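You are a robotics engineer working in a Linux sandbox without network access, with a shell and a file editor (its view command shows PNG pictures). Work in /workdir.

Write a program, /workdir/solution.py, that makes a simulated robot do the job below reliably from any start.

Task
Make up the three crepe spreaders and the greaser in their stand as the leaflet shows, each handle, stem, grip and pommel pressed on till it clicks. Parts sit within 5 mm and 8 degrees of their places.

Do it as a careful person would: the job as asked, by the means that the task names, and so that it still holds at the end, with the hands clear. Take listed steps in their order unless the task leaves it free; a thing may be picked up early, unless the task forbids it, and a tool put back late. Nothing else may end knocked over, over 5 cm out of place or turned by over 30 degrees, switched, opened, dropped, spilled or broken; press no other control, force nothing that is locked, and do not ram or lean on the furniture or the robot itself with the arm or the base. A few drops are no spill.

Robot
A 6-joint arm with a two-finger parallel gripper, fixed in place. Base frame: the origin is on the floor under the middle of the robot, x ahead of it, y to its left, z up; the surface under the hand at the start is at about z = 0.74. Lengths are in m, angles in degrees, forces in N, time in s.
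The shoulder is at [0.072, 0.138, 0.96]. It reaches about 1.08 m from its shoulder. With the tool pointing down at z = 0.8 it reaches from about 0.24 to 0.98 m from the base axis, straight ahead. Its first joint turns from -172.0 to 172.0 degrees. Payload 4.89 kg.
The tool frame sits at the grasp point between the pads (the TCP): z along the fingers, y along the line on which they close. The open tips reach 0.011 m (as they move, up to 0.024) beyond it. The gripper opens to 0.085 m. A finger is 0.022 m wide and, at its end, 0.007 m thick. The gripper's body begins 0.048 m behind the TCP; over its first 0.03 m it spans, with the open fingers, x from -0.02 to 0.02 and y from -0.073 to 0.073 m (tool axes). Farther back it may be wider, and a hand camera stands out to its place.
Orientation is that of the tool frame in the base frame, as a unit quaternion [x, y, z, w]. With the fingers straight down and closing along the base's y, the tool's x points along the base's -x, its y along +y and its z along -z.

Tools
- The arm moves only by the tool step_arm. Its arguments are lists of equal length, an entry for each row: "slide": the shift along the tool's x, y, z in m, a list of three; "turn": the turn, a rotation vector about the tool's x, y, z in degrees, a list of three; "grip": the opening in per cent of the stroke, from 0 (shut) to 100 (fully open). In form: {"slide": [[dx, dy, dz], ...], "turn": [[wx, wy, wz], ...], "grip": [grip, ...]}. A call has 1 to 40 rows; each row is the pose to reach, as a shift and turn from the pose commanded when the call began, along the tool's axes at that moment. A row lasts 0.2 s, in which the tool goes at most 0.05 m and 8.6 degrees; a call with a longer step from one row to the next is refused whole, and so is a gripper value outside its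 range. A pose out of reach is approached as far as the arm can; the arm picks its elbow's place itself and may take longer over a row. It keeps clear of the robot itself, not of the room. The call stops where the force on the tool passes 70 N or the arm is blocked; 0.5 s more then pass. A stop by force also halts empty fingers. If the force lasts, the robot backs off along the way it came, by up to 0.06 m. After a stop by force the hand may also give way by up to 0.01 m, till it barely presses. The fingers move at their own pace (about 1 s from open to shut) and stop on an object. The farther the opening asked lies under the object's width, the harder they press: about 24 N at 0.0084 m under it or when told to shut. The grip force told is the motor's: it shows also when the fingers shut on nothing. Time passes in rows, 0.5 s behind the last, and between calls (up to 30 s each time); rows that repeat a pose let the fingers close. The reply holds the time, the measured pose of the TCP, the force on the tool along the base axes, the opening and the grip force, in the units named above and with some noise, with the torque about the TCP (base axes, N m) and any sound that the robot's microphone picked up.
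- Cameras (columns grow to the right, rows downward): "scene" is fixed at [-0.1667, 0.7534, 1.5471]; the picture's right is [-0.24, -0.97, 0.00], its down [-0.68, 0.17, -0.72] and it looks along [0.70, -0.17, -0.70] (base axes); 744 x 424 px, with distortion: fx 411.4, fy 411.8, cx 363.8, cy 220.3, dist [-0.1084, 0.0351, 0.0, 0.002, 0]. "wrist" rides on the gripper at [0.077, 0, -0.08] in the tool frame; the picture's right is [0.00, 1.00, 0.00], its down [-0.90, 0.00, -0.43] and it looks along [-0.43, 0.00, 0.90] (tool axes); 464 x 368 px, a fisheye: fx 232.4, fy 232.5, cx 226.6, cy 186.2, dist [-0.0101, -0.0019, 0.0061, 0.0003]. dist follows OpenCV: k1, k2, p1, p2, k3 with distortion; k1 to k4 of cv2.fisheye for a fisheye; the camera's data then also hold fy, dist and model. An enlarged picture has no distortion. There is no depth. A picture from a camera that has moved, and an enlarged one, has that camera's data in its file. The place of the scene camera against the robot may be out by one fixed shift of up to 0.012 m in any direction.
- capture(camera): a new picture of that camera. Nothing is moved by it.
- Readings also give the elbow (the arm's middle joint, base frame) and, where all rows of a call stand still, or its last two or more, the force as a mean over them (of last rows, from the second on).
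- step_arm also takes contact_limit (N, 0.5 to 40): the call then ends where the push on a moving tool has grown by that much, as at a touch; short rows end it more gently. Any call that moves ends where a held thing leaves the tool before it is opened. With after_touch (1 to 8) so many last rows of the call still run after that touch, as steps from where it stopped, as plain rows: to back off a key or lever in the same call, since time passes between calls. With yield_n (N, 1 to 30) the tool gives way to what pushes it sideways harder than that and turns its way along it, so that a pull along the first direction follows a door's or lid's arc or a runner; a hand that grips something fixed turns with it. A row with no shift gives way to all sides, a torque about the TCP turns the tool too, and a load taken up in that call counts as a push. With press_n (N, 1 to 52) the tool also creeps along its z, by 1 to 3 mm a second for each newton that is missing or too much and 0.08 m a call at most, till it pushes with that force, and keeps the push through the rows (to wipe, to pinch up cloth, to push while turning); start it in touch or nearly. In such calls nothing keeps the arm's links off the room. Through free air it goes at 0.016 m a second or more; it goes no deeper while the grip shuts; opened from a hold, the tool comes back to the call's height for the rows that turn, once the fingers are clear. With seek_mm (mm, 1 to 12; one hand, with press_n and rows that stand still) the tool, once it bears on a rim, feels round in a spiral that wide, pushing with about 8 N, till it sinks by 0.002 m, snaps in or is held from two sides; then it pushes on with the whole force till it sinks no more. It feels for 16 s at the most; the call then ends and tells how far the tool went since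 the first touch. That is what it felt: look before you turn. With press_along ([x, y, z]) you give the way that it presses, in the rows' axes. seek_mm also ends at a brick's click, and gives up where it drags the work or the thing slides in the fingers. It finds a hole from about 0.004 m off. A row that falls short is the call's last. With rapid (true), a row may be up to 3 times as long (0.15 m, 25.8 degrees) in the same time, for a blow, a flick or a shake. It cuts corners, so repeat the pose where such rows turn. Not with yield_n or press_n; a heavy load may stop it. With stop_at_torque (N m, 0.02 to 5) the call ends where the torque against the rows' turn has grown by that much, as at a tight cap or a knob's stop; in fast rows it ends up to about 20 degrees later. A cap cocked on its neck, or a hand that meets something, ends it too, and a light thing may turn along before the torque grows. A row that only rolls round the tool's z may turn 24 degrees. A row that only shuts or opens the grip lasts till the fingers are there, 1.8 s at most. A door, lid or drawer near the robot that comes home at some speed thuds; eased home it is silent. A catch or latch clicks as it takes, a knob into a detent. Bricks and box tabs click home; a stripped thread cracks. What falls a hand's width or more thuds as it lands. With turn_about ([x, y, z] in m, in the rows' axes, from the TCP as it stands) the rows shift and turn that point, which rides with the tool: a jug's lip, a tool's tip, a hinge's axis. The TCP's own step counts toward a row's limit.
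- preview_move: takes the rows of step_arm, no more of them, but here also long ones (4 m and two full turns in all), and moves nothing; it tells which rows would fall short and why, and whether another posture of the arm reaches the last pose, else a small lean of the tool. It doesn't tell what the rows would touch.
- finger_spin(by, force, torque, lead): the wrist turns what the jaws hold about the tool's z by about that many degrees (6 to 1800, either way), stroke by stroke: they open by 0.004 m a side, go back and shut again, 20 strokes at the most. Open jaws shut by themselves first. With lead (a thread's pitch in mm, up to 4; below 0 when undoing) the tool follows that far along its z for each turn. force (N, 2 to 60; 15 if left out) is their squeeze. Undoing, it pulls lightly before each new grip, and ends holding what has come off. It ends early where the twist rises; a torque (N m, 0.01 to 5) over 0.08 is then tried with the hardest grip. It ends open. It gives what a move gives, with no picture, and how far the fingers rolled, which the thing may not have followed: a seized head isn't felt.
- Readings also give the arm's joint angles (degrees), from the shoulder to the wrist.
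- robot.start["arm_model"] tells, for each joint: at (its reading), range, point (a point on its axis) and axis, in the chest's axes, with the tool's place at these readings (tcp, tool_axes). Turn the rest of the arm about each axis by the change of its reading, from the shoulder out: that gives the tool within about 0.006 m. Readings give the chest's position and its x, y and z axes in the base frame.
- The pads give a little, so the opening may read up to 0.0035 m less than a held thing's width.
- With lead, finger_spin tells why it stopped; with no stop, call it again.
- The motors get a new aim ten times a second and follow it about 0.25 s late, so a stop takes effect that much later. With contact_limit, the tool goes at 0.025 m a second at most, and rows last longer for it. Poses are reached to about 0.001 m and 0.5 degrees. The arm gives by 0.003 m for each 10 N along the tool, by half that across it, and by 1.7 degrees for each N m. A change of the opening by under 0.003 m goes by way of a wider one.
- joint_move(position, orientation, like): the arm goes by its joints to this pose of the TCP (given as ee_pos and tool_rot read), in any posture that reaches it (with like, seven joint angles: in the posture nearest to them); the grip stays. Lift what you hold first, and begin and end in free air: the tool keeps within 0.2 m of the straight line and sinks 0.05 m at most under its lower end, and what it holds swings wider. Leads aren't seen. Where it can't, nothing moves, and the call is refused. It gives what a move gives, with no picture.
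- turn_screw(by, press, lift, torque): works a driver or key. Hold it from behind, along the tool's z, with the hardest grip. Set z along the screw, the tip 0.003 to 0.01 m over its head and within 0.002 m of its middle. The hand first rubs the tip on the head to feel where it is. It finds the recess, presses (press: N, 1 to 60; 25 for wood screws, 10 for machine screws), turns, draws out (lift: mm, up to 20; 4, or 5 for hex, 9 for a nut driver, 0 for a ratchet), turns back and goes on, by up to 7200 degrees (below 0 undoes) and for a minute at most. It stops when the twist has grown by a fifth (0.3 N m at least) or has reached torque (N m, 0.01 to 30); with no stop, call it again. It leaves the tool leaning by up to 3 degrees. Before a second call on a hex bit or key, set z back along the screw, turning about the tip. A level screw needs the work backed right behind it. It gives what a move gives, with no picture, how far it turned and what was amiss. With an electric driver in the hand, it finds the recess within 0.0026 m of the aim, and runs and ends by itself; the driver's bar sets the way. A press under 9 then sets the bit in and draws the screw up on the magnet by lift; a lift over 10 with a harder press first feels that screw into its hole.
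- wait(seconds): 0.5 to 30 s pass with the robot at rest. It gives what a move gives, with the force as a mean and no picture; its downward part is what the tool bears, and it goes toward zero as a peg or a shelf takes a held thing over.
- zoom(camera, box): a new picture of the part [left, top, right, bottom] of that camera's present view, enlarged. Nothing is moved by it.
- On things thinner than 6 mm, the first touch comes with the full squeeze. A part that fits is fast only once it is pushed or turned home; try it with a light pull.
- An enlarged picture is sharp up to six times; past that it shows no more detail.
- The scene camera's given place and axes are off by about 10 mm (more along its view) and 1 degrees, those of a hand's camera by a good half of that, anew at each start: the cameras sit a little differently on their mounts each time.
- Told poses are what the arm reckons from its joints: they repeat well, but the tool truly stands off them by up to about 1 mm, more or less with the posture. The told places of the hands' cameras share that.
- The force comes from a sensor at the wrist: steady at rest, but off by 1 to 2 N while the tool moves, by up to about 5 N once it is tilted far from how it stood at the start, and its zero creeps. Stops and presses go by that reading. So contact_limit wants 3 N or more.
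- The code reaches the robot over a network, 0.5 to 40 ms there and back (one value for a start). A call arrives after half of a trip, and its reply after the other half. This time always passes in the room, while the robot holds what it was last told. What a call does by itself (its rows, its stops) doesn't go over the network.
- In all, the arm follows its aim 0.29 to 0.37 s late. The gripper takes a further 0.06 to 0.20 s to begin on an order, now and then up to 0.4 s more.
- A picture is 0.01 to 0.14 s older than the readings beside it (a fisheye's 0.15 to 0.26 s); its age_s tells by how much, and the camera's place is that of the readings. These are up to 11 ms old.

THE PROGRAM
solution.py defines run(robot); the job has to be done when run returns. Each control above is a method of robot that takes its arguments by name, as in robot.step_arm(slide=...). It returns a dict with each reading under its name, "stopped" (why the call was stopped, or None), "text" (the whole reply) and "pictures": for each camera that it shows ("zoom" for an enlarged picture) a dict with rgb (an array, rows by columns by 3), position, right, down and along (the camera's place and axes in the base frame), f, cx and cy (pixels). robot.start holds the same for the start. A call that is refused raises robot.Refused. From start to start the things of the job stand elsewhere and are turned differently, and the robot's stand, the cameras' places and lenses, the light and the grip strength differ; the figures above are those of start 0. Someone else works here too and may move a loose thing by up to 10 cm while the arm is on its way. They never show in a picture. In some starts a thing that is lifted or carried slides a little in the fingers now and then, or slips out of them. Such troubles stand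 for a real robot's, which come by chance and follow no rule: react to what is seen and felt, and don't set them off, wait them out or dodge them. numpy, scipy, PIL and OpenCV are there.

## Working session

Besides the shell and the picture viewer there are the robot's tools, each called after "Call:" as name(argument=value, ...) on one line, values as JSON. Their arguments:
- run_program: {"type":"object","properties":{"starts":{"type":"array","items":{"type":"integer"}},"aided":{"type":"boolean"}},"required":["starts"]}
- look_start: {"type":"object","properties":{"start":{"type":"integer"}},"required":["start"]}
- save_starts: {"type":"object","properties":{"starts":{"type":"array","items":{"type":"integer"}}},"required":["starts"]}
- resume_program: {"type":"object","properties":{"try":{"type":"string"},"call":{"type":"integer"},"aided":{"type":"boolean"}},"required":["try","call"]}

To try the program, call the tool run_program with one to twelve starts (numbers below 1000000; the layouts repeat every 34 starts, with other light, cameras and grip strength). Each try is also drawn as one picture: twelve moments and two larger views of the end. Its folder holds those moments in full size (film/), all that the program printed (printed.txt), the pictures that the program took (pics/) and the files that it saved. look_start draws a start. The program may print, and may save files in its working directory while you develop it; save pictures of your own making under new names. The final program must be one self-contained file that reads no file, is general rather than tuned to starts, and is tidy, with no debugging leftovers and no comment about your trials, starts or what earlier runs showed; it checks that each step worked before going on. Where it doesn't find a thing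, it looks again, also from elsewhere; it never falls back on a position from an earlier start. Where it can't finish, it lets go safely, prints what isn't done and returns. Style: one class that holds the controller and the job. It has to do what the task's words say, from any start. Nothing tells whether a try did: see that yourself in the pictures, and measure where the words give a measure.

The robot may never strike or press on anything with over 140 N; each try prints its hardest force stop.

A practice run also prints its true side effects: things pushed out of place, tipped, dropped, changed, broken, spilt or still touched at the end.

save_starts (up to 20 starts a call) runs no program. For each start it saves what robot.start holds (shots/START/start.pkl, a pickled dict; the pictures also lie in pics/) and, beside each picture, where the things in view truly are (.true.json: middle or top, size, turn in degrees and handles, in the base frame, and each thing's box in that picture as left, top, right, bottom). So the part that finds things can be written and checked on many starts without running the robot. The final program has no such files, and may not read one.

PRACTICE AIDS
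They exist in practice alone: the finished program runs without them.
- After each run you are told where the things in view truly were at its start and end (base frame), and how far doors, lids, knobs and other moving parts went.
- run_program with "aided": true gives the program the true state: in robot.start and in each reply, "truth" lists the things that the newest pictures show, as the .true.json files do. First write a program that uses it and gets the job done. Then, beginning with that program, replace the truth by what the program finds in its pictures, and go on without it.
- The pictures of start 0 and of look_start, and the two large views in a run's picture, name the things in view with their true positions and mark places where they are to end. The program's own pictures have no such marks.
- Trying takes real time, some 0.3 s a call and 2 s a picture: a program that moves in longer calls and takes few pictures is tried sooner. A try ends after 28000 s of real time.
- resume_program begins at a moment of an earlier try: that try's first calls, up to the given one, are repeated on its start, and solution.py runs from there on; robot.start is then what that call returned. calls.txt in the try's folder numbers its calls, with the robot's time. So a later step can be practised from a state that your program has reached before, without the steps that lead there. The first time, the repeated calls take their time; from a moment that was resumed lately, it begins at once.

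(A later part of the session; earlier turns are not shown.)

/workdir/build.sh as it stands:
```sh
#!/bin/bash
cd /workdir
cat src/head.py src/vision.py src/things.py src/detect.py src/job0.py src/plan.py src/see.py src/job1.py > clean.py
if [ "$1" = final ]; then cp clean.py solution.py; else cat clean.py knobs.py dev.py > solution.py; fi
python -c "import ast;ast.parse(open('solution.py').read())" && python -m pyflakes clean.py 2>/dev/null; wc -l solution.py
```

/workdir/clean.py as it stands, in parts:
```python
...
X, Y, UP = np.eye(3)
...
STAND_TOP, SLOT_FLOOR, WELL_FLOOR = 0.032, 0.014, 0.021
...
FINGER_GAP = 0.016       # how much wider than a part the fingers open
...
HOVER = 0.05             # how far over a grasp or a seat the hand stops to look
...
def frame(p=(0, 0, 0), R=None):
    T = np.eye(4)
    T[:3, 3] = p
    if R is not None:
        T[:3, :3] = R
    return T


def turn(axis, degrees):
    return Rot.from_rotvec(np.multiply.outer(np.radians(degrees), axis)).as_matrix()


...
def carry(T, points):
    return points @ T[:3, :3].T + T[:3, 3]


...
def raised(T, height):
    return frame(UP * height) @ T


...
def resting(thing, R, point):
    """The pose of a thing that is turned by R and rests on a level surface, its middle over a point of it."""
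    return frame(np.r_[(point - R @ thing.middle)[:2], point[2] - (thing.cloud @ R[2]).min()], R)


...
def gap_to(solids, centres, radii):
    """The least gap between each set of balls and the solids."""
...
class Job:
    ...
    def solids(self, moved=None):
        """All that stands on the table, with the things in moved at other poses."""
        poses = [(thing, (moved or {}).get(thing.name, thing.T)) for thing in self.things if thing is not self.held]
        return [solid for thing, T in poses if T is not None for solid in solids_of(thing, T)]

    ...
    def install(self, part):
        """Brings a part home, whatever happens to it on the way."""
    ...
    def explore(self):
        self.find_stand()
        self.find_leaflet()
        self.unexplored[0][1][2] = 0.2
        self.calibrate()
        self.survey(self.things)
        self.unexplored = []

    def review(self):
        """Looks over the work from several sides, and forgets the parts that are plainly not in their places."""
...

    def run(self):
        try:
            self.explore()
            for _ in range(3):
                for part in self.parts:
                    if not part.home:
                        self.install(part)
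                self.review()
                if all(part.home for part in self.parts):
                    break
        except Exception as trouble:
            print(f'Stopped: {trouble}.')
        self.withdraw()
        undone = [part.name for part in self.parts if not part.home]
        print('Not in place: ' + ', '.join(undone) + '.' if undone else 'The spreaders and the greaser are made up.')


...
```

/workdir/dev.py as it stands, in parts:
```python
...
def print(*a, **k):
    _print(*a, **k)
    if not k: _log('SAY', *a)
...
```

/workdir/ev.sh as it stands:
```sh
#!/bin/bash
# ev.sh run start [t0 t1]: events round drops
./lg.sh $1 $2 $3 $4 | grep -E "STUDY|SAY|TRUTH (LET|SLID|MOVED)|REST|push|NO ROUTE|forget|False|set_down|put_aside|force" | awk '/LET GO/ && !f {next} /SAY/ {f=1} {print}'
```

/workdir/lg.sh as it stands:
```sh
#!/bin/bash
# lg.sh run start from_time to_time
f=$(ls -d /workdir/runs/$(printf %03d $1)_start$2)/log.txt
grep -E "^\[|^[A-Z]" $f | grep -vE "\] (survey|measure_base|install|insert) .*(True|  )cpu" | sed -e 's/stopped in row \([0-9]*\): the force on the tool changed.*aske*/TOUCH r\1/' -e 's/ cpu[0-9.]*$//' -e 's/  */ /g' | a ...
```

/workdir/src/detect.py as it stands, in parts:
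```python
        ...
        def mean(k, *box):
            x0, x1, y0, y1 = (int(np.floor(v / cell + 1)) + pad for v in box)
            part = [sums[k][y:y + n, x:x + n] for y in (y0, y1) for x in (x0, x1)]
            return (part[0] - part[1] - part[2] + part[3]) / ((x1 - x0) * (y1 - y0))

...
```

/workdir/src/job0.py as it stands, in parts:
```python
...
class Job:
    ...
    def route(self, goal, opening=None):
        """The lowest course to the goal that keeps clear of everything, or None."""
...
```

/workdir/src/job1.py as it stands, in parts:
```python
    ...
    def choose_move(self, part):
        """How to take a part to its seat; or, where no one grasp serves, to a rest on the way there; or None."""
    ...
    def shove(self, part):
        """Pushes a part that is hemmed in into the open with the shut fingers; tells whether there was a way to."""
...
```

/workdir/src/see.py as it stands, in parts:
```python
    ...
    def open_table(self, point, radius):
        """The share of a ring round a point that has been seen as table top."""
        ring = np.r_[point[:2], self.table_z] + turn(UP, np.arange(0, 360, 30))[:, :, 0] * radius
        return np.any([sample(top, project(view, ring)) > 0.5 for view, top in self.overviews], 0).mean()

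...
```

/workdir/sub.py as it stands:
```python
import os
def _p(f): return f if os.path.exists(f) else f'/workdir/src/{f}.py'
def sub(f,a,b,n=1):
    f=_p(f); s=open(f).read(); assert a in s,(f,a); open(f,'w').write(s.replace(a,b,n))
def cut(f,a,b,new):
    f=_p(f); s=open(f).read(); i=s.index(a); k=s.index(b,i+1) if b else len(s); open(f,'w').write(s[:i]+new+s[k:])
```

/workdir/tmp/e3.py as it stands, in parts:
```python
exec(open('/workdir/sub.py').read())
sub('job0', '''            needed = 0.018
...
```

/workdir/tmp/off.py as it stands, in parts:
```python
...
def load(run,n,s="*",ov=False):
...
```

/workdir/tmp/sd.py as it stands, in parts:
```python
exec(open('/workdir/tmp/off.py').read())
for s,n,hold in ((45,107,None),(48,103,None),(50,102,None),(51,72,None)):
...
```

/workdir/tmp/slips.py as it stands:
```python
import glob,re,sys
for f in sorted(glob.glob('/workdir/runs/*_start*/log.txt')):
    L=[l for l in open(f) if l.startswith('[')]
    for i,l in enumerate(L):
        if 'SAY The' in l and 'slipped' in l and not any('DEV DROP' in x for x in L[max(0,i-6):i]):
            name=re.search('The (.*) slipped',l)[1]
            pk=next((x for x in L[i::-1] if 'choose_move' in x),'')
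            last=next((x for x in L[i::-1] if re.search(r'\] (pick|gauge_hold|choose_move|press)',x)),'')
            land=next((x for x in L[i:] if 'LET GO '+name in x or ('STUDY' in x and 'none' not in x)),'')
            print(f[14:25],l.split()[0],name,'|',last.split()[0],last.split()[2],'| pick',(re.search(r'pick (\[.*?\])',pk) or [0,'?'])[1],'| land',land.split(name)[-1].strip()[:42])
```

```bash
cd /workdir && cat > tmp/e4.py <<'E'
exec(open('/workdir/sub.py').read())
cut('job1', "    def run(self):", "        undone = ", '''    def assemble(self):
        self.explore()
        for _ in range(3):
            for part in self.parts:
                if not part.home:
                    self.install(part)
            self.review()
            if all(part.home for part in self.parts):
                return

    def run(self):
        for stage in (self.assemble, self.withdraw):
            try:
                stage()
            except Exception as trouble:
                print(f'Stopped: {trouble}.')
''')
E
python tmp/e4.py && cat > knobs.py <<'E'

PATIENCE, SEED, DROP_ROWS, SKIP = 700, 1, (3, 30), ()
DROPS = {}
E
./build.sh; python -c "
exec(open('/workdir/clean.py').read())"; python tmp/replay.py clean.py | tail -8
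```

```text
1969 solution.py
pommel table   53 share [0.65 0.71 0.92] fill [0.81 0.82 0.9 ] err [0.95 1.83 3.19]
puck   held    26 share [0.96 0.99 1.  ] fill [0. 0. 0.] err [0.75 1.38 1.82]
puck   stand   54 share [0.81 0.86 1.  ] fill [0.88 0.92 0.97] err [0.8  1.69 2.25]
puck   table   47 share [0.83 0.88 1.  ] fill [0.9  0.93 0.97] err [0.9  1.66 2.69]
rack   table   53 share [0.71 0.74 0.83] fill [0.77 0.77 0.8 ] err [1.11 1.92 2.97]
stem   held    36 share [0.68 0.77 0.9 ] fill [0. 0. 0.] err [1.56 2.21 2.55]
stem   rack    18 share [0.95 0.96 0.97] fill [0.98 0.99 0.99] err [0.78 1.5  1.6 ]
stem   rack0   19 share [0.74 0.74 0.85] fill [0.94 0.94 0.96] err [1.15 2.45 3.04]
```

Call:
run_program(starts=[70,71,72,73,74,75,76,77,78,79], aided=true)

```text
start 70: the program ran to its end; ended at 633 s after 344 calls; force stops 0; side effects: none; picture: runs/019_start70/film.png
truly, at the start (base frame, m): spreader stand middle [0.471, 0.55, 0.756], turned -41.0 degrees; short spreader bar middle [0.263, 0.478, 0.76], turned -147.0 degrees; medium spreader bar middle [0.211, 0.8, 0.76], turned -61.0 degrees; long spreader bar middle [0.266, 0.74, 0.76], turned -50.0 degrees; felt puck middle [0.678, 0.242, 0.754], turned -69.0 degrees; short spreader handle middle [0.732, 0.325, 0.81], turned -52.0 degrees; red grip middle [0.449, 0.311, 0.757], turned -24.0 degrees; medium spreader handle middle [0.661, 0.417, 0.822], turned -52.0 degrees; green grip middle [0.607, 0.204, 0.757], turned 47.0 degrees; long spreader handle middle [0.696, 0.371, 0.835], turned -52.0 degrees; blue grip middle [0.779, 0.556, 0.757], turned 105.0 degrees; greaser stem middle [0.77, 0.276, 0.797], turned -52.0 degrees; black pommel middle [0.496, 0.147, 0.756], turned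 -31.0 degrees
truly, at the end (base frame, m): spreader stand middle [0.471, 0.55, 0.756], turned -41.0 degrees; short spreader bar middle [0.391, 0.628, 0.774], turned 139.0 degrees; medium spreader bar middle [0.441, 0.585, 0.774], turned -41.0 degrees; long spreader bar middle [0.492, 0.54, 0.774], turned -41.0 degrees; felt puck middle [0.55, 0.49, 0.775], turned -64.0 degrees; short spreader handle middle [0.391, 0.628, 0.842], turned 19.0 degrees; red grip middle [0.391, 0.628, 0.895], turned 47.0 degrees; medium spreader handle middle [0.441, 0.585, 0.854], turned -64.0 degrees; green grip middle [0.441, 0.585, 0.92], turned 36.0 degrees; long spreader handle middle [0.492, 0.54, 0.867], turned -34.0 degrees; blue grip middle [0.492, 0.54, 0.945], turned 115.0 degrees; greaser stem middle [0.55, 0.49, 0.81], turned -56.0 degrees; black pommel middle [0.55, 0.49, 0.848], turned -27.0 degrees
The medium bar slipped out of the fingers.
The medium bar slipped out of the fingers.
The spreaders and the greaser are made up.
real 735 cpu 28 views 113

start 71: the program ran to its end; ended at 641 s after 327 calls; force stops 0; side effects: none; picture: runs/019_start71/film.png
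truly, at the start (base frame, m): spreader stand middle [0.505, 0.466, 0.756], turned 42.0 degrees; short spreader bar middle [0.443, 0.823, 0.76], turned -138.0 degrees; medium spreader bar middle [0.54, 0.774, 0.76], turned 129.0 degrees; long spreader bar middle [0.282, 0.731, 0.76], turned 46.0 degrees; felt puck middle [0.885, 0.526, 0.754], turned 45.0 degrees; short spreader handle middle [0.842, 0.404, 0.81], turned -50.0 degrees; red grip middle [0.689, 0.38, 0.757], turned 20.0 degrees; medium spreader handle middle [0.768, 0.493, 0.822], turned -50.0 degrees; green grip middle [0.964, 0.534, 0.757], turned 86.0 degrees; long spreader handle middle [0.805, 0.449, 0.835], turned -50.0 degrees; blue grip middle [0.551, 0.271, 0.757], turned -51.0 degrees; greaser stem middle [0.882, 0.357, 0.797], turned -50.0 degrees; black pommel middle [0.593, 0.671, 0.756], turned -46.0 degrees
truly, at the end (base frame, m): spreader stand middle [0.505, 0.466, 0.756], turned 42.0 degrees; short spreader bar middle [0.417, 0.397, 0.774], turned 42.0 degrees; medium spreader bar middle [0.467, 0.441, 0.774], turned 42.0 degrees; long spreader bar middle [0.517, 0.485, 0.774], turned -138.0 degrees; felt puck middle [0.573, 0.536, 0.775], turned 109.0 degrees; short spreader handle middle [0.417, 0.397, 0.842], turned -34.0 degrees; red grip middle [0.417, 0.397, 0.895], turned 31.0 degrees; medium spreader handle middle [0.467, 0.441, 0.854], turned -41.0 degrees; green grip middle [0.467, 0.441, 0.92], turned 158.0 degrees; long spreader handle middle [0.517, 0.485, 0.867], turned -41.0 degrees; blue grip middle [0.517, 0.485, 0.945], turned -32.0 degrees; greaser stem middle [0.573, 0.536, 0.81], turned -71.0 degrees; black pommel middle [0.573, 0.536, 0.848], turned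 -94.0 degrees
The spreaders and the greaser are made up.
real 759 cpu 29 views 107

start 72: the program ran to its end; ended at 657 s after 354 calls; force stops 0; side effects: none; picture: runs/019_start72/film.png
truly, at the start (base frame, m): spreader stand middle [0.615, 0.583, 0.756], turned -47.0 degrees; short spreader bar middle [0.351, 0.827, 0.76], turned -27.0 degrees; medium spreader bar middle [0.442, 0.681, 0.76], turned -51.0 degrees; long spreader bar middle [0.424, 0.775, 0.76], turned 157.0 degrees; felt puck middle [0.837, 0.637, 0.754], turned -169.0 degrees; short spreader handle middle [0.902, 0.331, 0.81], turned -30.0 degrees; red grip middle [0.53, 0.265, 0.757], turned 39.0 degrees; medium spreader handle middle [0.802, 0.389, 0.822], turned -30.0 degrees; green grip middle [0.46, 0.441, 0.757], turned -115.0 degrees; long spreader handle middle [0.852, 0.36, 0.835], turned -30.0 degrees; blue grip middle [0.58, 0.403, 0.757], turned -136.0 degrees; greaser stem middle [0.956, 0.3, 0.797], turned -30.0 degrees; black pommel middle [0.704, 0.358, 0.756], turned -30.0 degrees
truly, at the end (base frame, m): spreader stand middle [0.615, 0.583, 0.756], turned -47.0 degrees; short spreader bar middle [0.542, 0.668, 0.774], turned -47.0 degrees; medium spreader bar middle [0.588, 0.62, 0.774], turned -47.0 degrees; long spreader bar middle [0.634, 0.571, 0.774], turned 133.0 degrees; felt puck middle [0.686, 0.516, 0.775], turned 147.0 degrees; short spreader handle middle [0.542, 0.668, 0.842], turned -31.0 degrees; red grip middle [0.542, 0.668, 0.895], turned 128.0 degrees; medium spreader handle middle [0.588, 0.62, 0.854], turned -44.0 degrees; green grip middle [0.588, 0.62, 0.92], turned -155.0 degrees; long spreader handle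 middle [0.634, 0.571, 0.867], turned -9.0 degrees; blue grip middle [0.634, 0.571, 0.945], turned -130.0 degrees; greaser stem middle [0.686, 0.516, 0.81], turned 20.0 degrees; black pommel middle [0.686, 0.516, 0.848], turned -47.0 degrees
The red grip slipped out of the fingers.
The spreaders and the greaser are made up.
real 763 cpu 38 views 119

start 73: the program ran to its end; ended at 644 s after 342 calls; force stops 0; side effects: none; picture: runs/019_start73/film.png
truly, at the start (base frame, m): spreader stand middle [0.405, 0.392, 0.756], turned 50.0 degrees; short spreader bar middle [0.383, 0.784, 0.76], turned 133.0 degrees; medium spreader bar middle [0.574, 0.652, 0.76], turned 69.0 degrees; long spreader bar middle [0.154, 0.613, 0.76], turned -91.0 degrees; felt puck middle [0.501, 0.173, 0.754], turned 155.0 degrees; short spreader handle middle [0.822, 0.477, 0.81], turned -34.0 degrees; red grip middle [0.545, 0.57, 0.757], turned -178.0 degrees; medium spreader handle middle [0.725, 0.542, 0.822], turned -34.0 degrees; green grip middle [0.785, 0.347, 0.757], turned -49.0 degrees; long spreader handle middle [0.773, 0.51, 0.835], turned -34.0 degrees; blue grip middle [0.643, 0.201, 0.757], turned 73.0 degrees; greaser stem middle [0.873, 0.442, 0.797], turned -34.0 degrees; black pommel middle [0.847, 0.269, 0.756], turned -111.0 degrees
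truly, at the end (base frame, m): spreader stand middle [0.405, 0.392, 0.756], turned 50.0 degrees; short spreader bar middle [0.328, 0.311, 0.774], turned 50.0 degrees; medium spreader bar middle [0.371, 0.361, 0.774], turned 50.0 degrees; long spreader bar middle [0.414, 0.412, 0.774], turned -130.0 degrees; felt puck middle [0.463, 0.471, 0.775], turned 161.0 degrees; short spreader handle middle [0.328, 0.311, 0.842], turned -33.0 degrees; red grip middle [0.328, 0.311, 0.895], turned 171.0 degrees; medium spreader handle middle [0.371, 0.362, 0.854], turned -33.0 degrees; green grip middle [0.371, 0.362, 0.92], turned -29.0 degrees; long spreader handle middle [0.414, 0.413, 0.867], turned -25.0 degrees; blue grip middle [0.414, 0.413, 0.945], turned 101.0 degrees; greaser stem middle [0.463, 0.471, 0.81], turned -122.0 degrees; black pommel middle [0.463, 0.471, 0.848], turned -114.0 degrees
The black pommel slipped out of the fingers.
The spreaders and the greaser are made up.
real 752 cpu 37 views 112

start 74: the program ran to its end; ended at 565 s after 305 calls; force stops 0; side effects: none; picture: runs/019_start74/film.png
truly, at the start (base frame, m): spreader stand middle [0.59, 0.478, 0.756], turned 133.0 degrees; short spreader bar middle [0.249, 0.517, 0.76], turned -161.0 degrees; medium spreader bar middle [0.376, 0.573, 0.76], turned -61.0 degrees; long spreader bar middle [0.383, 0.771, 0.76], turned 163.0 degrees; felt puck middle [0.842, 0.44, 0.754], turned 140.0 degrees; short spreader handle middle [0.794, 0.223, 0.81], turned -20.0 degrees; red grip middle [0.426, 0.337, 0.757], turned -74.0 degrees; medium spreader handle middle [0.685, 0.264, 0.822], turned -20.0 degrees; green grip middle [0.822, 0.359, 0.757], turned -65.0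 degrees; long spreader handle middle [0.74, 0.243, 0.835], turned -20.0 degrees; blue grip middle [0.557, 0.109, 0.757], turned -174.0 degrees; greaser stem middle [0.852, 0.201, 0.797], turned -20.0 degrees; black pommel middle [0.975, 0.304, 0.756], turned 112.0 degrees
truly, at the end (base frame, m): spreader stand middle [0.59, 0.478, 0.756], turned 133.0 degrees; short spreader bar middle [0.661, 0.392, 0.774], turned 133.0 degrees; medium spreader bar middle [0.616, 0.441, 0.774], turned -47.0 degrees; long spreader bar middle [0.57, 0.49, 0.774], turned 133.0 degrees; felt puck middle [0.518, 0.545, 0.775], turned 122.0 degrees; short spreader handle middle [0.661, 0.392, 0.842], turned -25.0 degrees; red grip middle [0.661, 0.392, 0.895], turned -108.0 degrees; medium spreader handle middle [0.616, 0.441, 0.854], turned -24.0 degrees; green grip middle [0.616, 0.441, 0.92], turned -82.0 degrees; long spreader handle middle [0.57, 0.49, 0.867], turned 5.0 degrees; blue grip middle [0.57, 0.49, 0.945], turned -139.0 degrees; greaser stem middle [0.518, 0.545, 0.81], turned -16.0 degrees; black pommel middle [0.518, 0.545, 0.848], turned 126.0 degrees
The spreaders and the greaser are made up.
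real 685 cpu 25 views 99

start 75: the program ran to its end; ended at 951 s after 440 calls; force stops 0; side effects: none; picture: runs/019_start75/film.png
truly, at the start (base frame, m): spreader stand middle [0.559, 0.416, 0.756], turned -140.0 degrees; short spreader bar middle [0.333, 0.781, 0.76], turned -177.0 degrees; medium spreader bar middle [0.432, 0.653, 0.76], turned -117.0 degrees; long spreader bar middle [0.295, 0.55, 0.76], turned -77.0 degrees; felt puck middle [0.701, 0.206, 0.754], turned 68.0 degrees; short spreader handle middle [0.869, 0.229, 0.81], turned -53.0 degrees; red grip middle [0.672, 0.109, 0.757], turned 37.0 degrees; medium spreader handle middle [0.799, 0.321, 0.822], turned -53.0 degrees; green grip middle [0.876, 0.341, 0.757], turned -84.0 degrees; long spreader handle middle [0.834, 0.275, 0.835], turned -53.0 degrees; blue grip middle [0.804, 0.14, 0.757], turned -149.0 degrees; greaser stem middle [0.906, 0.179, 0.797], turned -53.0 degrees; black pommel middle [0.607, 0.152, 0.756], turned 81.0 degrees
truly, at the end (base frame, m): spreader stand middle [0.559, 0.416, 0.756], turned -140.0 degrees; short spreader bar middle [0.647, 0.484, 0.774], turned 40.0 degrees; medium spreader bar middle [0.597, 0.441, 0.774], turned -140.0 degrees; long spreader bar middle [0.545, 0.397, 0.774], turned 40.0 degrees; felt puck middle [0.487, 0.348, 0.775], turned 63.0 degrees; short spreader handle middle [0.648, 0.484, 0.842], turned -27.0 degrees; red grip middle [0.648, 0.484, 0.895], turned 69.0 degrees; medium spreader handle middle [0.597, 0.441, 0.854], turned -44.0 degrees; green grip middle [0.597, 0.441, 0.92], turned -82.0 degrees; long spreader handle middle [0.545, 0.398, 0.867], turned -35.0 degrees; blue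 grip middle [0.545, 0.398, 0.945], turned -124.0 degrees; greaser stem middle [0.487, 0.348, 0.81], turned -49.0 degrees; black pommel middle [0.487, 0.348, 0.848], turned -72.0 degrees
The long bar slipped out of the fingers.
The greaser stem slipped out of the fingers.
The black pommel slipped out of the fingers.
The spreaders and the greaser are made up.
real 993 cpu 65 views 147

start 76: the program ran to its end; ended at 713 s after 363 calls; force stops 0; side effects: none; picture: runs/019_start76/film.png
truly, at the start (base frame, m): spreader stand middle [0.579, 0.393, 0.756], turned 49.0 degrees; short spreader bar middle [0.382, 0.483, 0.76], turned 107.0 degrees; medium spreader bar middle [0.268, 0.46, 0.76], turned -143.0 degrees; long spreader bar middle [0.336, 0.683, 0.76], turned -19.0 degrees; felt puck middle [0.658, 0.171, 0.754], turned 2.0 degrees; short spreader handle middle [0.817, 0.225, 0.81], turned -41.0 degrees; red grip middle [0.948, 0.358, 0.757], turned 52.0 degrees; medium spreader handle middle [0.73, 0.302, 0.822], turned -41.0 degrees; green grip middle [0.928, 0.271, 0.757], turned -127.0 degrees; long spreader handle middle [0.774, 0.263, 0.835], turned -41.0 degrees; blue grip middle [0.812, 0.384, 0.757], turned -129.0 degrees; greaser stem middle [0.864, 0.184, 0.797], turned -41.0 degrees; black pommel middle [0.816, 0.098, 0.756], turned -78.0 degrees
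truly, at the end (base frame, m): spreader stand middle [0.579, 0.393, 0.756], turned 49.0 degrees; short spreader bar middle [0.501, 0.312, 0.774], turned 49.0 degrees; medium spreader bar middle [0.545, 0.363, 0.774], turned 49.0 degrees; long spreader bar middle [0.588, 0.414, 0.774], turned -131.0 degrees; felt puck middle [0.639, 0.471, 0.775], turned 6.0 degrees; short spreader handle middle [0.501, 0.312, 0.842], turned -26.0 degrees; red grip middle [0.501, 0.312, 0.895], turned 53.0 degrees; medium spreader handle middle [0.545, 0.363, 0.854], turned -25.0 degrees; green grip middle [0.545, 0.363, 0.92], turned 64.0 degrees; long spreader handle middle [0.588, 0.414, 0.867], turned -26.0 degrees; blue grip middle [0.588, 0.414, 0.945], turned -118.0 degrees; greaser stem middle [0.639, 0.471, 0.81], turned -42.0 degrees; black pommel middle [0.639, 0.471, 0.848], turned -72.0 degrees
The green grip slipped out of the fingers.
The spreaders and the greaser are made up.
real 803 cpu 39 views 118

start 77: the program ran to its end; ended at 611 s after 349 calls; force stops 0; side effects: none; picture: runs/019_start77/film.png
truly, at the start (base frame, m): spreader stand middle [0.39, 0.564, 0.756], turned -140.0 degrees; short spreader bar middle [0.191, 0.667, 0.76], turned -36.0 degrees; medium spreader bar middle [0.322, 0.72, 0.76], turned -47.0 degrees; long spreader bar middle [0.109, 0.734, 0.76], turned -75.0 degrees; felt puck middle [0.782, 0.501, 0.754], turned 35.0 degrees; short spreader handle middle [0.735, 0.317, 0.81], turned -46.0 degrees; red grip middle [0.648, 0.258, 0.757], turned 66.0 degrees; medium spreader handle middle [0.653, 0.4, 0.822], turned -46.0 degrees; green grip middle [0.349, 0.3, 0.757], turned 8.0 degrees; long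 spreader handle middle [0.694, 0.359, 0.835], turned -46.0 degrees; blue grip middle [0.559, 0.399, 0.757], turned -102.0 degrees; greaser stem middle [0.778, 0.273, 0.797], turned -46.0 degrees; black pommel middle [0.468, 0.339, 0.756], turned 83.0 degrees; drilled block middle [0.716, 0.336, 0.758], turned -46.0 degrees
truly, at the end (base frame, m): spreader stand middle [0.39, 0.564, 0.756], turned -140.0 degrees; short spreader bar middle [0.479, 0.632, 0.774], turned 41.0 degrees; medium spreader bar middle [0.428, 0.588, 0.774], turned 40.0 degrees; long spreader bar middle [0.377, 0.545, 0.774], turned 40.0 degrees; felt puck middle [0.32, 0.495, 0.775], turned 92.0 degrees; short spreader handle middle [0.479, 0.632, 0.842], turned -12.0 degrees; red grip middle [0.479, 0.632, 0.895], turned 99.0 degrees; medium spreader handle middle [0.428, 0.588, 0.854], turned -20.0 degrees; green grip middle [0.428, 0.588, 0.92], turned 26.0 degrees; long spreader handle middle [0.377, 0.545, 0.867], turned -20.0 degrees; blue grip middle [0.377, 0.545, 0.945], turned -84.0 degrees; greaser stem middle [0.32, 0.495, 0.81], turned 26.0 degrees; black pommel middle [0.32, 0.495, 0.848], turned 146.0 degrees
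The spreaders and the greaser are made up.
real 744 cpu 21 views 103

start 78: the program ran to its end; ended at 695 s after 348 calls; force stops 0; side effects: none; picture: runs/019_start78/film.png
truly, at the start (base frame, m): spreader stand middle [0.513, 0.502, 0.756], turned -46.0 degrees; short spreader bar middle [0.37, 0.342, 0.76], turned -134.0 degrees; medium spreader bar middle [0.209, 0.562, 0.76], turned -89.0 degrees; long spreader bar middle [0.133, 0.761, 0.76], turned -58.0 degrees; felt puck middle [0.505, 0.227, 0.754], turned -152.0 degrees; short spreader handle middle [0.717, 0.256, 0.81], turned -55.0 degrees; red grip middle [0.611, 0.18, 0.757], turned 55.0 degrees; medium spreader handle middle [0.65, 0.352, 0.822], turned -55.0 degrees; green grip middle [0.716, 0.132, 0.757], turned 68.0 degrees; long spreader handle middle [0.684, 0.304, 0.835], turned -55.0 degrees; blue grip middle [0.783, 0.481, 0.757], turned 94.0 degrees; greaser stem middle [0.752, 0.206, 0.797], turned -55.0 degrees; black pommel middle [0.421, 0.177, 0.756], turned -8.0 degrees
truly, at the end (base frame, m): spreader stand middle [0.513, 0.502, 0.756], turned -46.0 degrees; short spreader bar middle [0.44, 0.587, 0.774], turned -46.0 degrees; medium spreader bar middle [0.485, 0.538, 0.774], turned -46.0 degrees; long spreader bar middle [0.533, 0.49, 0.774], turned -46.0 degrees; felt puck middle [0.586, 0.435, 0.775], turned -157.0 degrees; short spreader handle middle [0.44, 0.587, 0.842], turned 8.0 degrees; red grip middle [0.44, 0.587, 0.895], turned 54.0 degrees; medium spreader handle middle [0.485, 0.538, 0.854], turned -68.0 degrees; green grip middle [0.485, 0.538, 0.92], turned 48.0 degrees; long spreader handle middle [0.533, 0.49,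 0.867], turned -33.0 degrees; blue grip middle [0.533, 0.491, 0.945], turned 108.0 degrees; greaser stem middle [0.586, 0.435, 0.81], turned -61.0 degrees; black pommel middle [0.586, 0.435, 0.848], turned -16.0 degrees
The red grip slipped out of the fingers.
The felt puck slipped out of the fingers.
The spreaders and the greaser are made up.
real 785 cpu 37 views 115

start 79: the program ran to its end; ended at 545 s after 291 calls; force stops 0; side effects: none; picture: runs/019_start79/film.png
truly, at the start (base frame, m): spreader stand middle [0.544, 0.437, 0.756], turned 40.0 degrees; short spreader bar middle [0.282, 0.53, 0.76], turned -52.0 degrees; medium spreader bar middle [0.257, 0.616, 0.76], turned -26.0 degrees; long spreader bar middle [0.295, 0.781, 0.76], turned -33.0 degrees; felt puck middle [0.79, 0.047, 0.754], turned -40.0 degrees; short spreader handle middle [0.827, 0.189, 0.81], turned -46.0 degrees; red grip middle [0.56, 0.227, 0.757], turned -45.0 degrees; medium spreader handle middle [0.747, 0.272, 0.822], turned -46.0 degrees; green grip middle [0.902, 0.411, 0.757], turned 157.0 degrees; long spreader handle middle [0.787, 0.23, 0.835], turned -46.0 degrees; blue grip middle [0.699, 0.161, 0.757], turned -159.0 degrees; greaser stem middle [0.87, 0.144, 0.797], turned -46.0 degrees; black pommel middle [0.615, 0.13, 0.756], turned 159.0 degrees
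truly, at the end (base frame, m): spreader stand middle [0.544, 0.437, 0.756], turned 40.0 degrees; short spreader bar middle [0.453, 0.37, 0.774], turned -140.0 degrees; medium spreader bar middle [0.504, 0.413, 0.774], turned -140.0 degrees; long spreader bar middle [0.556, 0.456, 0.774], turned -140.0 degrees; felt puck middle [0.614, 0.503, 0.775], turned -38.0 degrees; short spreader handle middle [0.453, 0.37, 0.842], turned -20.0 degrees; red grip middle [0.453, 0.37, 0.895], turned -23.0 degrees; medium spreader handle middle [0.504, 0.413, 0.854], turned -28.0 degrees; green grip middle [0.504, 0.413, 0.92], turned -180.0 degrees; long spreader handle middle [0.556, 0.456, 0.867], turned -19.0 degrees; blue grip middle [0.556, 0.456, 0.945], turned -127.0 degrees; greaser stem middle [0.614, 0.503, 0.81], turned 40.0 degrees; black pommel middle [0.614, 0.503, 0.848], turned 154.0 degrees
The spreaders and the greaser are made up.
real 666 cpu 22 views 97
```

```bash
cd /workdir && cat knobs.py && wc -l solution.py clean.py && python tmp/slips.py | grep 019_ | cut -c1-150; for s in 70 71 72 73 74 75 76 77 78 79; do echo "== $s: $(grep -cE '\] press .*False' runs/019_start$s/log.txt) failed presses, $(grep -cE '\] pick .*False' runs/019_start$s/log.txt) failed picks, $(grep -c 'NO ROUTE' runs/019_start$s/log.txt) no-route, $(grep -c 'STUDY' runs/019_start$s/log.txt) studies, $(grep -cE '\] push' runs/019_start$s/log.txt) pushes, $(grep -c 'gauge_hold False' runs/019_start$s/log.txt) unseen"; done
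```

```text
PATIENCE, SEED, DROP_ROWS, SKIP = 700, 1, (3, 30), ()
DROPS = {}
  1969 solution.py
  1824 clean.py
  3793 total
019_start70 [136s medium bar | [134s gauge_hold | pick [210.8 801.  786. ] | land [248. 782. 760.] [ 18. 150.  40.]
019_start70 [180s medium bar | [177s gauge_hold | pick [247.6 781.9 786. ] | land [267. 773. 760.] [ 18. 150.  40.]
019_start72 [375s red grip | [369s gauge_hold | pick [529.8 265.7 770.5] | land [447. 516. 757.] [23. 23. 34.]
019_start73 [523s black pommel | [518s gauge_hold | pick [846.3 270.4 771.1] | land [688. 432. 756.] [34. 34. 33.]
019_start75 [99s long bar | [84s choose_move | pick [295.3 549.6 784.9] | land [300. 532. 749.] [ 18. 180.  40.]
019_start75 [630s greaser stem | [624s gauge_hold | pick [906.6 178.7 835.4] | land [648. 258. 772.] [52. 52. 74.]
019_start75 [734s black pommel | [731s gauge_hold | pick [607.1 152.2 771.1] | land [455. 231. 755.] [34. 34. 33.]
019_start76 [341s green grip | [338s gauge_hold | pick [924.8 271.  769.4] | land [813. 328. 751.] [23. 23. 34.]
019_start78 [412s red grip | [405s gauge_hold | pick [611.  180.3 770.2] | land [316. 434. 751.] [23. 23. 34.]
019_start78 [513s felt puck | [498s choose_move | pick [505.8 227.7 773.5] | land [505. 227. 754.] [55. 55. 28.]
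== 70: 0 failed presses, 0 failed picks, 0 no-route, 2 studies, 0 pushes, 0 unseen
== 71: 0 failed presses, 0 failed picks, 0 no-route, 1 studies, 0 pushes, 0 unseen
== 72: 0 failed presses, 0 failed picks, 0 no-route, 2 studies, 0 pushes, 0 unseen
== 73: 1 failed presses, 1 failed picks, 0 no-route, 1 studies, 0 pushes, 0 unseen
== 74: 0 failed presses, 0 failed picks, 0 no-route, 0 studies, 0 pushes, 0 unseen
== 75: 1 failed presses, 0 failed picks, 0 no-route, 5 studies, 0 pushes, 0 unseen
== 76: 0 failed presses, 0 failed picks, 0 no-route, 3 studies, 0 pushes, 0 unseen
== 77: 4 failed presses, 0 failed picks, 0 no-route, 0 studies, 0 pushes, 0 unseen
== 78: 0 failed presses, 0 failed picks, 0 no-route, 2 studies, 0 pushes, 0 unseen
== 79: 0 failed presses, 0 failed picks, 0 no-route, 0 studies, 0 pushes, 0 unseen
```

```bash
cd /workdir && ./ev.sh 19 75 | cut -c1-140 | grep -v "LET GO" | head -50
```

```text
[99s c52] forget long bar 
[99s c52] SAY The long bar slipped out of the fingers.
[141s c65] STUDY v32 long bar [300.12 531.08 748.12] up [-0. 1. 0.] on None err [ 0.12 -0.92 -0.88]
[141s c65] choose_move long bar cost 8.5 w0.04 pick [295.2 530.3 766.4] y-171.3 l142.5 put [332. 535.1 834.1] y154.8 l127.5 REST None [-1. 0
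[179s c84] forget long bar 
[179s c84] set_down True
[222s c97] STUDY v44 long bar [315.32 542.45 829.12] up [-1. 0. -0.] on None err [ 0.32 -0.55 -0.88]
[301s c142] press medium bar False off [ 0.71 0.06 16.86]
[394s c198] TRUTH SLID long handle [ 0.22 -0.56 -3.6 ]
[630s c331] TRUTH SLID greaser stem [-65.04 3.03 76.82]
[630s c331] forget greaser stem 
[630s c331] SAY The greaser stem slipped out of the fingers.
[670s c344] STUDY v112 greaser stem [648.35 256.86 771.51] up [0.57 0. 0.82] on None err [ 0.35 -1.14 -0.49]
[734s c373] TRUTH SLID black pommel [18.95 43.29 51.4 ]
[734s c373] forget black pommel 
[734s c373] SAY The black pommel slipped out of the fingers.
[772s c384] STUDY v126 black pommel [455.11 230.3 754.72] up [0.92 0. 0.39] on None err [ 0.11 -0.7 -0.28]
[772s c384] choose_move black pommel cost 7.6 w0.033 pick [462. 225.6 766. ] y-34.0 l165.5 put [490.4 153. 767.6] y-175.2 l127.5 REST None [
[826s c401] forget black pommel 
[826s c401] set_down True
[864s c412] STUDY v135 black pommel [483.64 152.71 755.47] up [0. 0. 1.] on None err [ 0.64 -0.29 -0.53]
[951s c440] SAY The spreaders and the greaser are made up.
[951s c440] SAY real 993 cpu 65 views 147
```

```bash
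cd /workdir && grep -E "\] press .*False" runs/019_start*/log.txt | cut -c1-110; t=$(grep -E "\] press .*False" runs/019_start77/log.txt | head -1 | sed 's/^\[\([0-9]*\)s.*/\1/'); ./lg.sh 19 77 $((t-18)) $((t+75)) | cut -c1-135 | head -50
```

```text
runs/019_start73/log.txt:[216s c125] press long handle False off [-0.15  0.37 23.2 ] cpu0.1
runs/019_start75/log.txt:[301s c142] press medium bar False off [ 0.71  0.06 16.86] cpu0.0
runs/019_start77/log.txt:[150s c81] press medium bar False off [ 0.13  0.64 16.73] cpu0.0
runs/019_start77/log.txt:[164s c92] press medium bar False off [-0.1   0.24 16.22] cpu0.0
runs/019_start77/log.txt:[177s c103] press medium bar False off [ 0.53 -0.   16.38] cpu0.0
runs/019_start77/log.txt:[190s c114] press medium bar False off [-0.39  0.3  17.42] cpu0.0
[134s c70] pick medium bar True
[134s c71] v36 fit medium bar 0.99/154 [321.7 720.9 789.1] y42.3 l0.1 d[-0.17 0.34 -0.19] a0.3 err[-0.35 -0.05 -0.86]
[134s c71] gauge_hold True hold [-0.27 0.54 46.55] axis [ -0.36 -0.1 -57.3 ]
[140s c73] v37 fit medium bar 1.00/153 [437.5 622.2 822.1] y129.6 l0.3 d[ 0.29 -0.23 0.49] a0.3 err[-0.59 -0.69 0.05]
[140s c73] gauge_hold True hold [-0.19 0.58 46.11] axis [ -0.64 -0.1 -57.3 ]
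[140s c74] v38 fit stand 1.00/212 [389.4 564.4 739.6] y-139.9 l0.2 d[-0.02 0.41 -0.01] a0.1 err[-0.67 0.4 -0.37]
[140s c74] measure_base medium bar True
[149s c80] [428.8 589.4 817.1] y-49.5 l179.4 F [-0.7, -0.1, -0.4] w 0.018 TOUCH r9 
[150s c81] [428.6 589.2 816.6] y-49.5 l179.5 F [-0.6, -0.5, 0.3] w 0.018 TOUCH r4 
[150s c81] press medium bar False off [ 0.13 0.64 16.73]
[154s c84] v39 fit medium bar 1.00/153 [437.2 623.1 821.5] y130.1 l0.4 d[ 0.49 0.01 -0.07] a0.2 err[-0.87 -0.01 0.52]
[154s c84] gauge_hold True hold [-0.17 0.47 46.09] axis [ -0.72 -0. -57.3 ]
[154s c85] v40 fit stand 1.00/213 [389.2 565.4 739.4] y-139.9 l0.2 d[-0.19 0.94 -0.27] a0.0 err[-0.86 1.35 -0.64]
[154s c85] measure_base medium bar True
[162s c91] [428.4 589.5 816. ] y-49.5 l179.1 F [-1.3, -0.6, -1.0] w 0.018 TOUCH r10 
[164s c92] [428.2 589.7 815.8] y-49.5 l179.1 F [-0.5, -1.1, -0.4] w 0.018 TOUCH r3 
[164s c92] press medium bar False off [-0.1 0.24 16.22]
[167s c95] v41 fit medium bar 1.00/153 [437.3 624.4 821.9] y129.9 l0.4 d[ 0.08 -0.39 -0. ] a0.2 err[-0.86 -0.56 -0.1 ]
[167s c95] gauge_hold True hold [-0.25 0.48 46.08] axis [ -0.61 -0.04 -57.3 ]
[167s c96] v42 fit stand 1.00/213 [389.2 564.4 739.5] y-140.0 l0.2 d[-0.01 -0.95 0.11] a0.1 err[-0.87 0.39 -0.53]
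[167s c96] measure_base medium bar True
[176s c102] [427.5 590.2 816.5] y-49.6 l179.3 F [0.2, -1.1, 0.0] w 0.018 TOUCH r10 
[177s c103] [427.5 590. 816.1] y-49.6 l179.3 F [1.0, -0.6, -0.3] w 0.018 TOUCH r4 
[177s c103] press medium bar False off [ 0.53 -0. 16.38]
[180s c106] v43 fit medium bar 1.00/152 [437.3 623.5 822. ] y129.9 l0.7 d[0.3 0.03 0.42] a0.4 err[-0.6 0.32 -0.05]
[180s c106] gauge_hold True hold [-0.37 0.54 46.04] axis [ -0.24 -0.15 -57.3 ]
[180s c107] v44 fit stand 0.99/213 [389.4 564.6 739.6] y-139.9 l0.2 d[0.17 0.21 0.1 ] a0.0 err[-0.7 0.6 -0.43]
[180s c107] measure_base medium bar True
[189s c113] [429.4 587.6 817.3] y-49.2 l179.7 F [-1.1, 1.2, -0.1] w 0.018 TOUCH r10 
[190s c114] [429.2 587.6 817.2] y-49.0 l179.7 F [-1.1, 1.1, 0.5] w 0.018 TOUCH r3 
[190s c114] press medium bar False off [-0.39 0.3 17.42]
[194s c117] v45 fit medium bar 1.00/155 [438.2 624. 819.8] y129.9 l0.3 d[ 0.2 -0.27 -2.22] a0.2 err[-0.9 -0.13 -0.15]
[194s c117] gauge_hold True hold [-0.24 0.61 48.13] axis [ -0.49 -0.21 -57.3 ]
[194s c118] v46 fit stand 1.00/211 [389.1 564.5 739.5] y-139.9 l0.2 d[-0.23 -0.14 -0.09] a0.0 err[-0.93 0.46 -0.53]
[194s c118] measure_base medium bar True
[204s c124] [427.4 588.6 808.2] y-49.5 l179.6 F [0.5, 0.9, -1.5] w 0.018 TOUCH r16 
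[206s c125] [427.7 588.2 803.5] y-49.4 l179.6 F [0.2, 0.9, -1.5] w 0.018 TOUCH r6 
[206s c125] press medium bar True off [0.49 0.34 1.72]
[206s c125] insert medium bar True
[207s c126] TRUTH SLID medium bar [ 0.54 -1.92 3.41]
[209s c127] TRUTH LET GO medium bar [428. 589. 774.] [ 18. 150. 40.]
[209s c127] survey 
[209s c128] v47 fit medium bar 1.00/204 [427.9 588.7 754.2] y-50.0 l0.5 d[ 0.36 -0.09 0.57] a0.5 err[-0.27 -0.24 0.23]
[209s c128] confirm medium bar True
[209s c128] survey 
[209s c128] survey 
[209s c128] choose_move short bar cost 0.3 w0.018 pick [192.1 667.5 785.1] y-126.0 l179.9 put [478.6 632. 799.8] y-49.9 l180.0 
[214s c131] v49 fit short bar 1.00/220 [191. 668.3 739.5] y54.0 l0.0 d[-1.17 0.83 0.29] a0.0 err[-0.02 1.27 -0.49]
[222s c136] pick short bar True
[222s c137] v50 fit short bar 1.00/144 [190.6 668.1 790. ] y53.9 l0.2 d[ 0.04 -0.21 0.19] a0.3 err[-0.48 0.06 -0. ]
```

```bash
cd /workdir && cat > tmp/cover.py <<'E'
exec(open('/workdir/tmp/off.py').read())
name,seed,count=sys.argv[1],int(sys.argv[2]),int(sys.argv[3]); where=sys.argv[4] if len(sys.argv)>4 else 'stand'
rng=np.random.default_rng(seed)
jobs={}
def job(s):
    if s not in jobs:
        n=len(glob.glob(f'/workdir/runs/019_start{s}/v/*.pkl')); j,v=load(19,n,s,True)
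        first=load(19,33,s)[0]
        jobs[s]=(j,{p.name:(p.T,p.on) for p in j.parts},{p.name:(p.T,p.on and j.by[p.on.name]) for p in first.parts})
    return jobs[s]
def stage(s,name):
    j,end,first=job(s); part=j.by[name]; k=[p.name for p in j.parts].index(name)
    for i,p in enumerate(j.parts):
        p.T,p.on=(end if i<k else first)[p.name]; p.home=i<k
        if i>k and p.T is not None and p.on is not None and p.on is not j.rack: p.T,p.on=None,None
    part.T=part.on=None
    return j,part
def scatter(j,part):
    while True:
        R=turn(UP,rng.uniform(0,360))@part.rests[rng.choice(len(part.rests))]
        if where=='stand':
            p=carry(j.stand.T,np.array([rng.uniform(-.14,.14),rng.uniform(-.1,.1),STAND_TOP]))
        else:
            p=j.stand.T[:3,3]+np.r_[rng.uniform(-.35,.35,2),0]
            if j.open_table(p,0.03)<0.3 or np.linalg.norm((p-j.arm.pivot)[:2])<0.3: continue
        T=resting(part,R,p); pts=carry(T,part.cloud); pts=np.r_[pts,(pts+pts.mean(0))/2]
        if gap_to([s for s in j.solids()],(pts+UP*0.001)[None],0)[0]>0: return T
class Done(Exception): pass
def dry(j):
    j.moves=[]
    def travel(goal,opening=None):
        if j.route(goal,opening) is None: return False
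        j.moves.append(goal); return True
    j.travel=travel; j.slide=lambda goal,*a,**k:(j.moves.append(goal),True)[1]
tally={}
for c in range(count):
    s=int(rng.integers(70,80)); j,part=stage(s,name); T=part.T=scatter(j,part); dry(j); t0=time.time(); story=[]
    for step in range(4):
        plan,rest=j.choose_move(part)
        if plan and plan.daring<=0.002 and j.travel(raised(plan.pick,HOVER),plan.width+getattr(plan,'gap',FINGER_GAP)): story.append('ok' if step==0 else 'ok-after'); break
        was=part.T; j.moves=[]
        if j.shove(part):
            d=(j.moves[2][:3,3]-j.moves[1][:3,3]); d*=1-0.012/np.linalg.norm(d); part.T=frame(d)@was; story.append(f'shove{np.linalg.norm(d)*100:.0f}')
            if (abs(carry(np.linalg.inv(j.stand.T)@part.T,part.middle)[:2])>[.15,.11]).any(): part.T=resting(part,part.T[:3,:3],np.r_[carry(part.T,part.middle)[:2],j.table_z])
        else: story.append('daring' if plan else 'NONE'); break
    tally[story[-1]]=tally.get(story[-1],0)+1
    if story!=['ok']: print(s,(carry(np.linalg.inv(j.stand.T)@T,part.middle)*1e3).round(),'up',T[2,:3].round(1),story,f'{time.time()-t0:.0f}s',flush=True)
print(name,where,tally)
E
(timeout 560 python tmp/cover.py "red grip" 1 30 > tmp/c1.txt 2>&1 &); timeout 560 python tmp/cover.py "black pommel" 2 30 > tmp/c2.txt 2>&1; sleep 5; cat tmp/c1.txt tmp/c2.txt
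```

```text
76 [-86.  61.  49.] up [-0.  0. -1.] ['shove4', 'shove4', 'shove4', 'shove4'] 31s
70 [-81.  66.  49.] up [-0.  0. -1.] ['daring'] 21s
73 [-90. -21.  49.] up [0. 0. 1.] ['shove4', 'shove4', 'shove4', 'shove4'] 30s
red grip stand {'ok': 27, 'shove4': 2, 'daring': 1}
75 [ 51. -22.  50.] up [-1.   0.  -0.1] ['shove4', 'shove4', 'shove4', 'shove4'] 37s
75 [-12.  80.  50.] up [-1.   0.  -0.1] ['shove4', 'shove22', 'ok-after'] 17s
78 [-15. -36.  48.] up [0. 0. 1.] ['shove4', 'NONE'] 9s
72 [-81. -12.  48.] up [-0.  0. -1.] ['shove4', 'NONE'] 6s
77 [-15.  61.  48.] up [0. 0. 1.] ['shove4', 'shove4', 'NONE'] 15s
71 [ 56. -43.  50.] up [-1.   0.  -0.1] ['shove4', 'shove4', 'shove4', 'shove4'] 36s
71 [-72.  -6.  47.] up [-0.9  0.   0.4] ['shove4', 'shove4', 'shove4', 'shove4'] 14s
75 [ -7. -64.  47.] up [-0.9  0.   0.4] ['shove7', 'shove4', 'ok-after'] 5s
black pommel stand {'ok': 22, 'shove4': 3, 'ok-after': 2, 'NONE': 3}
```

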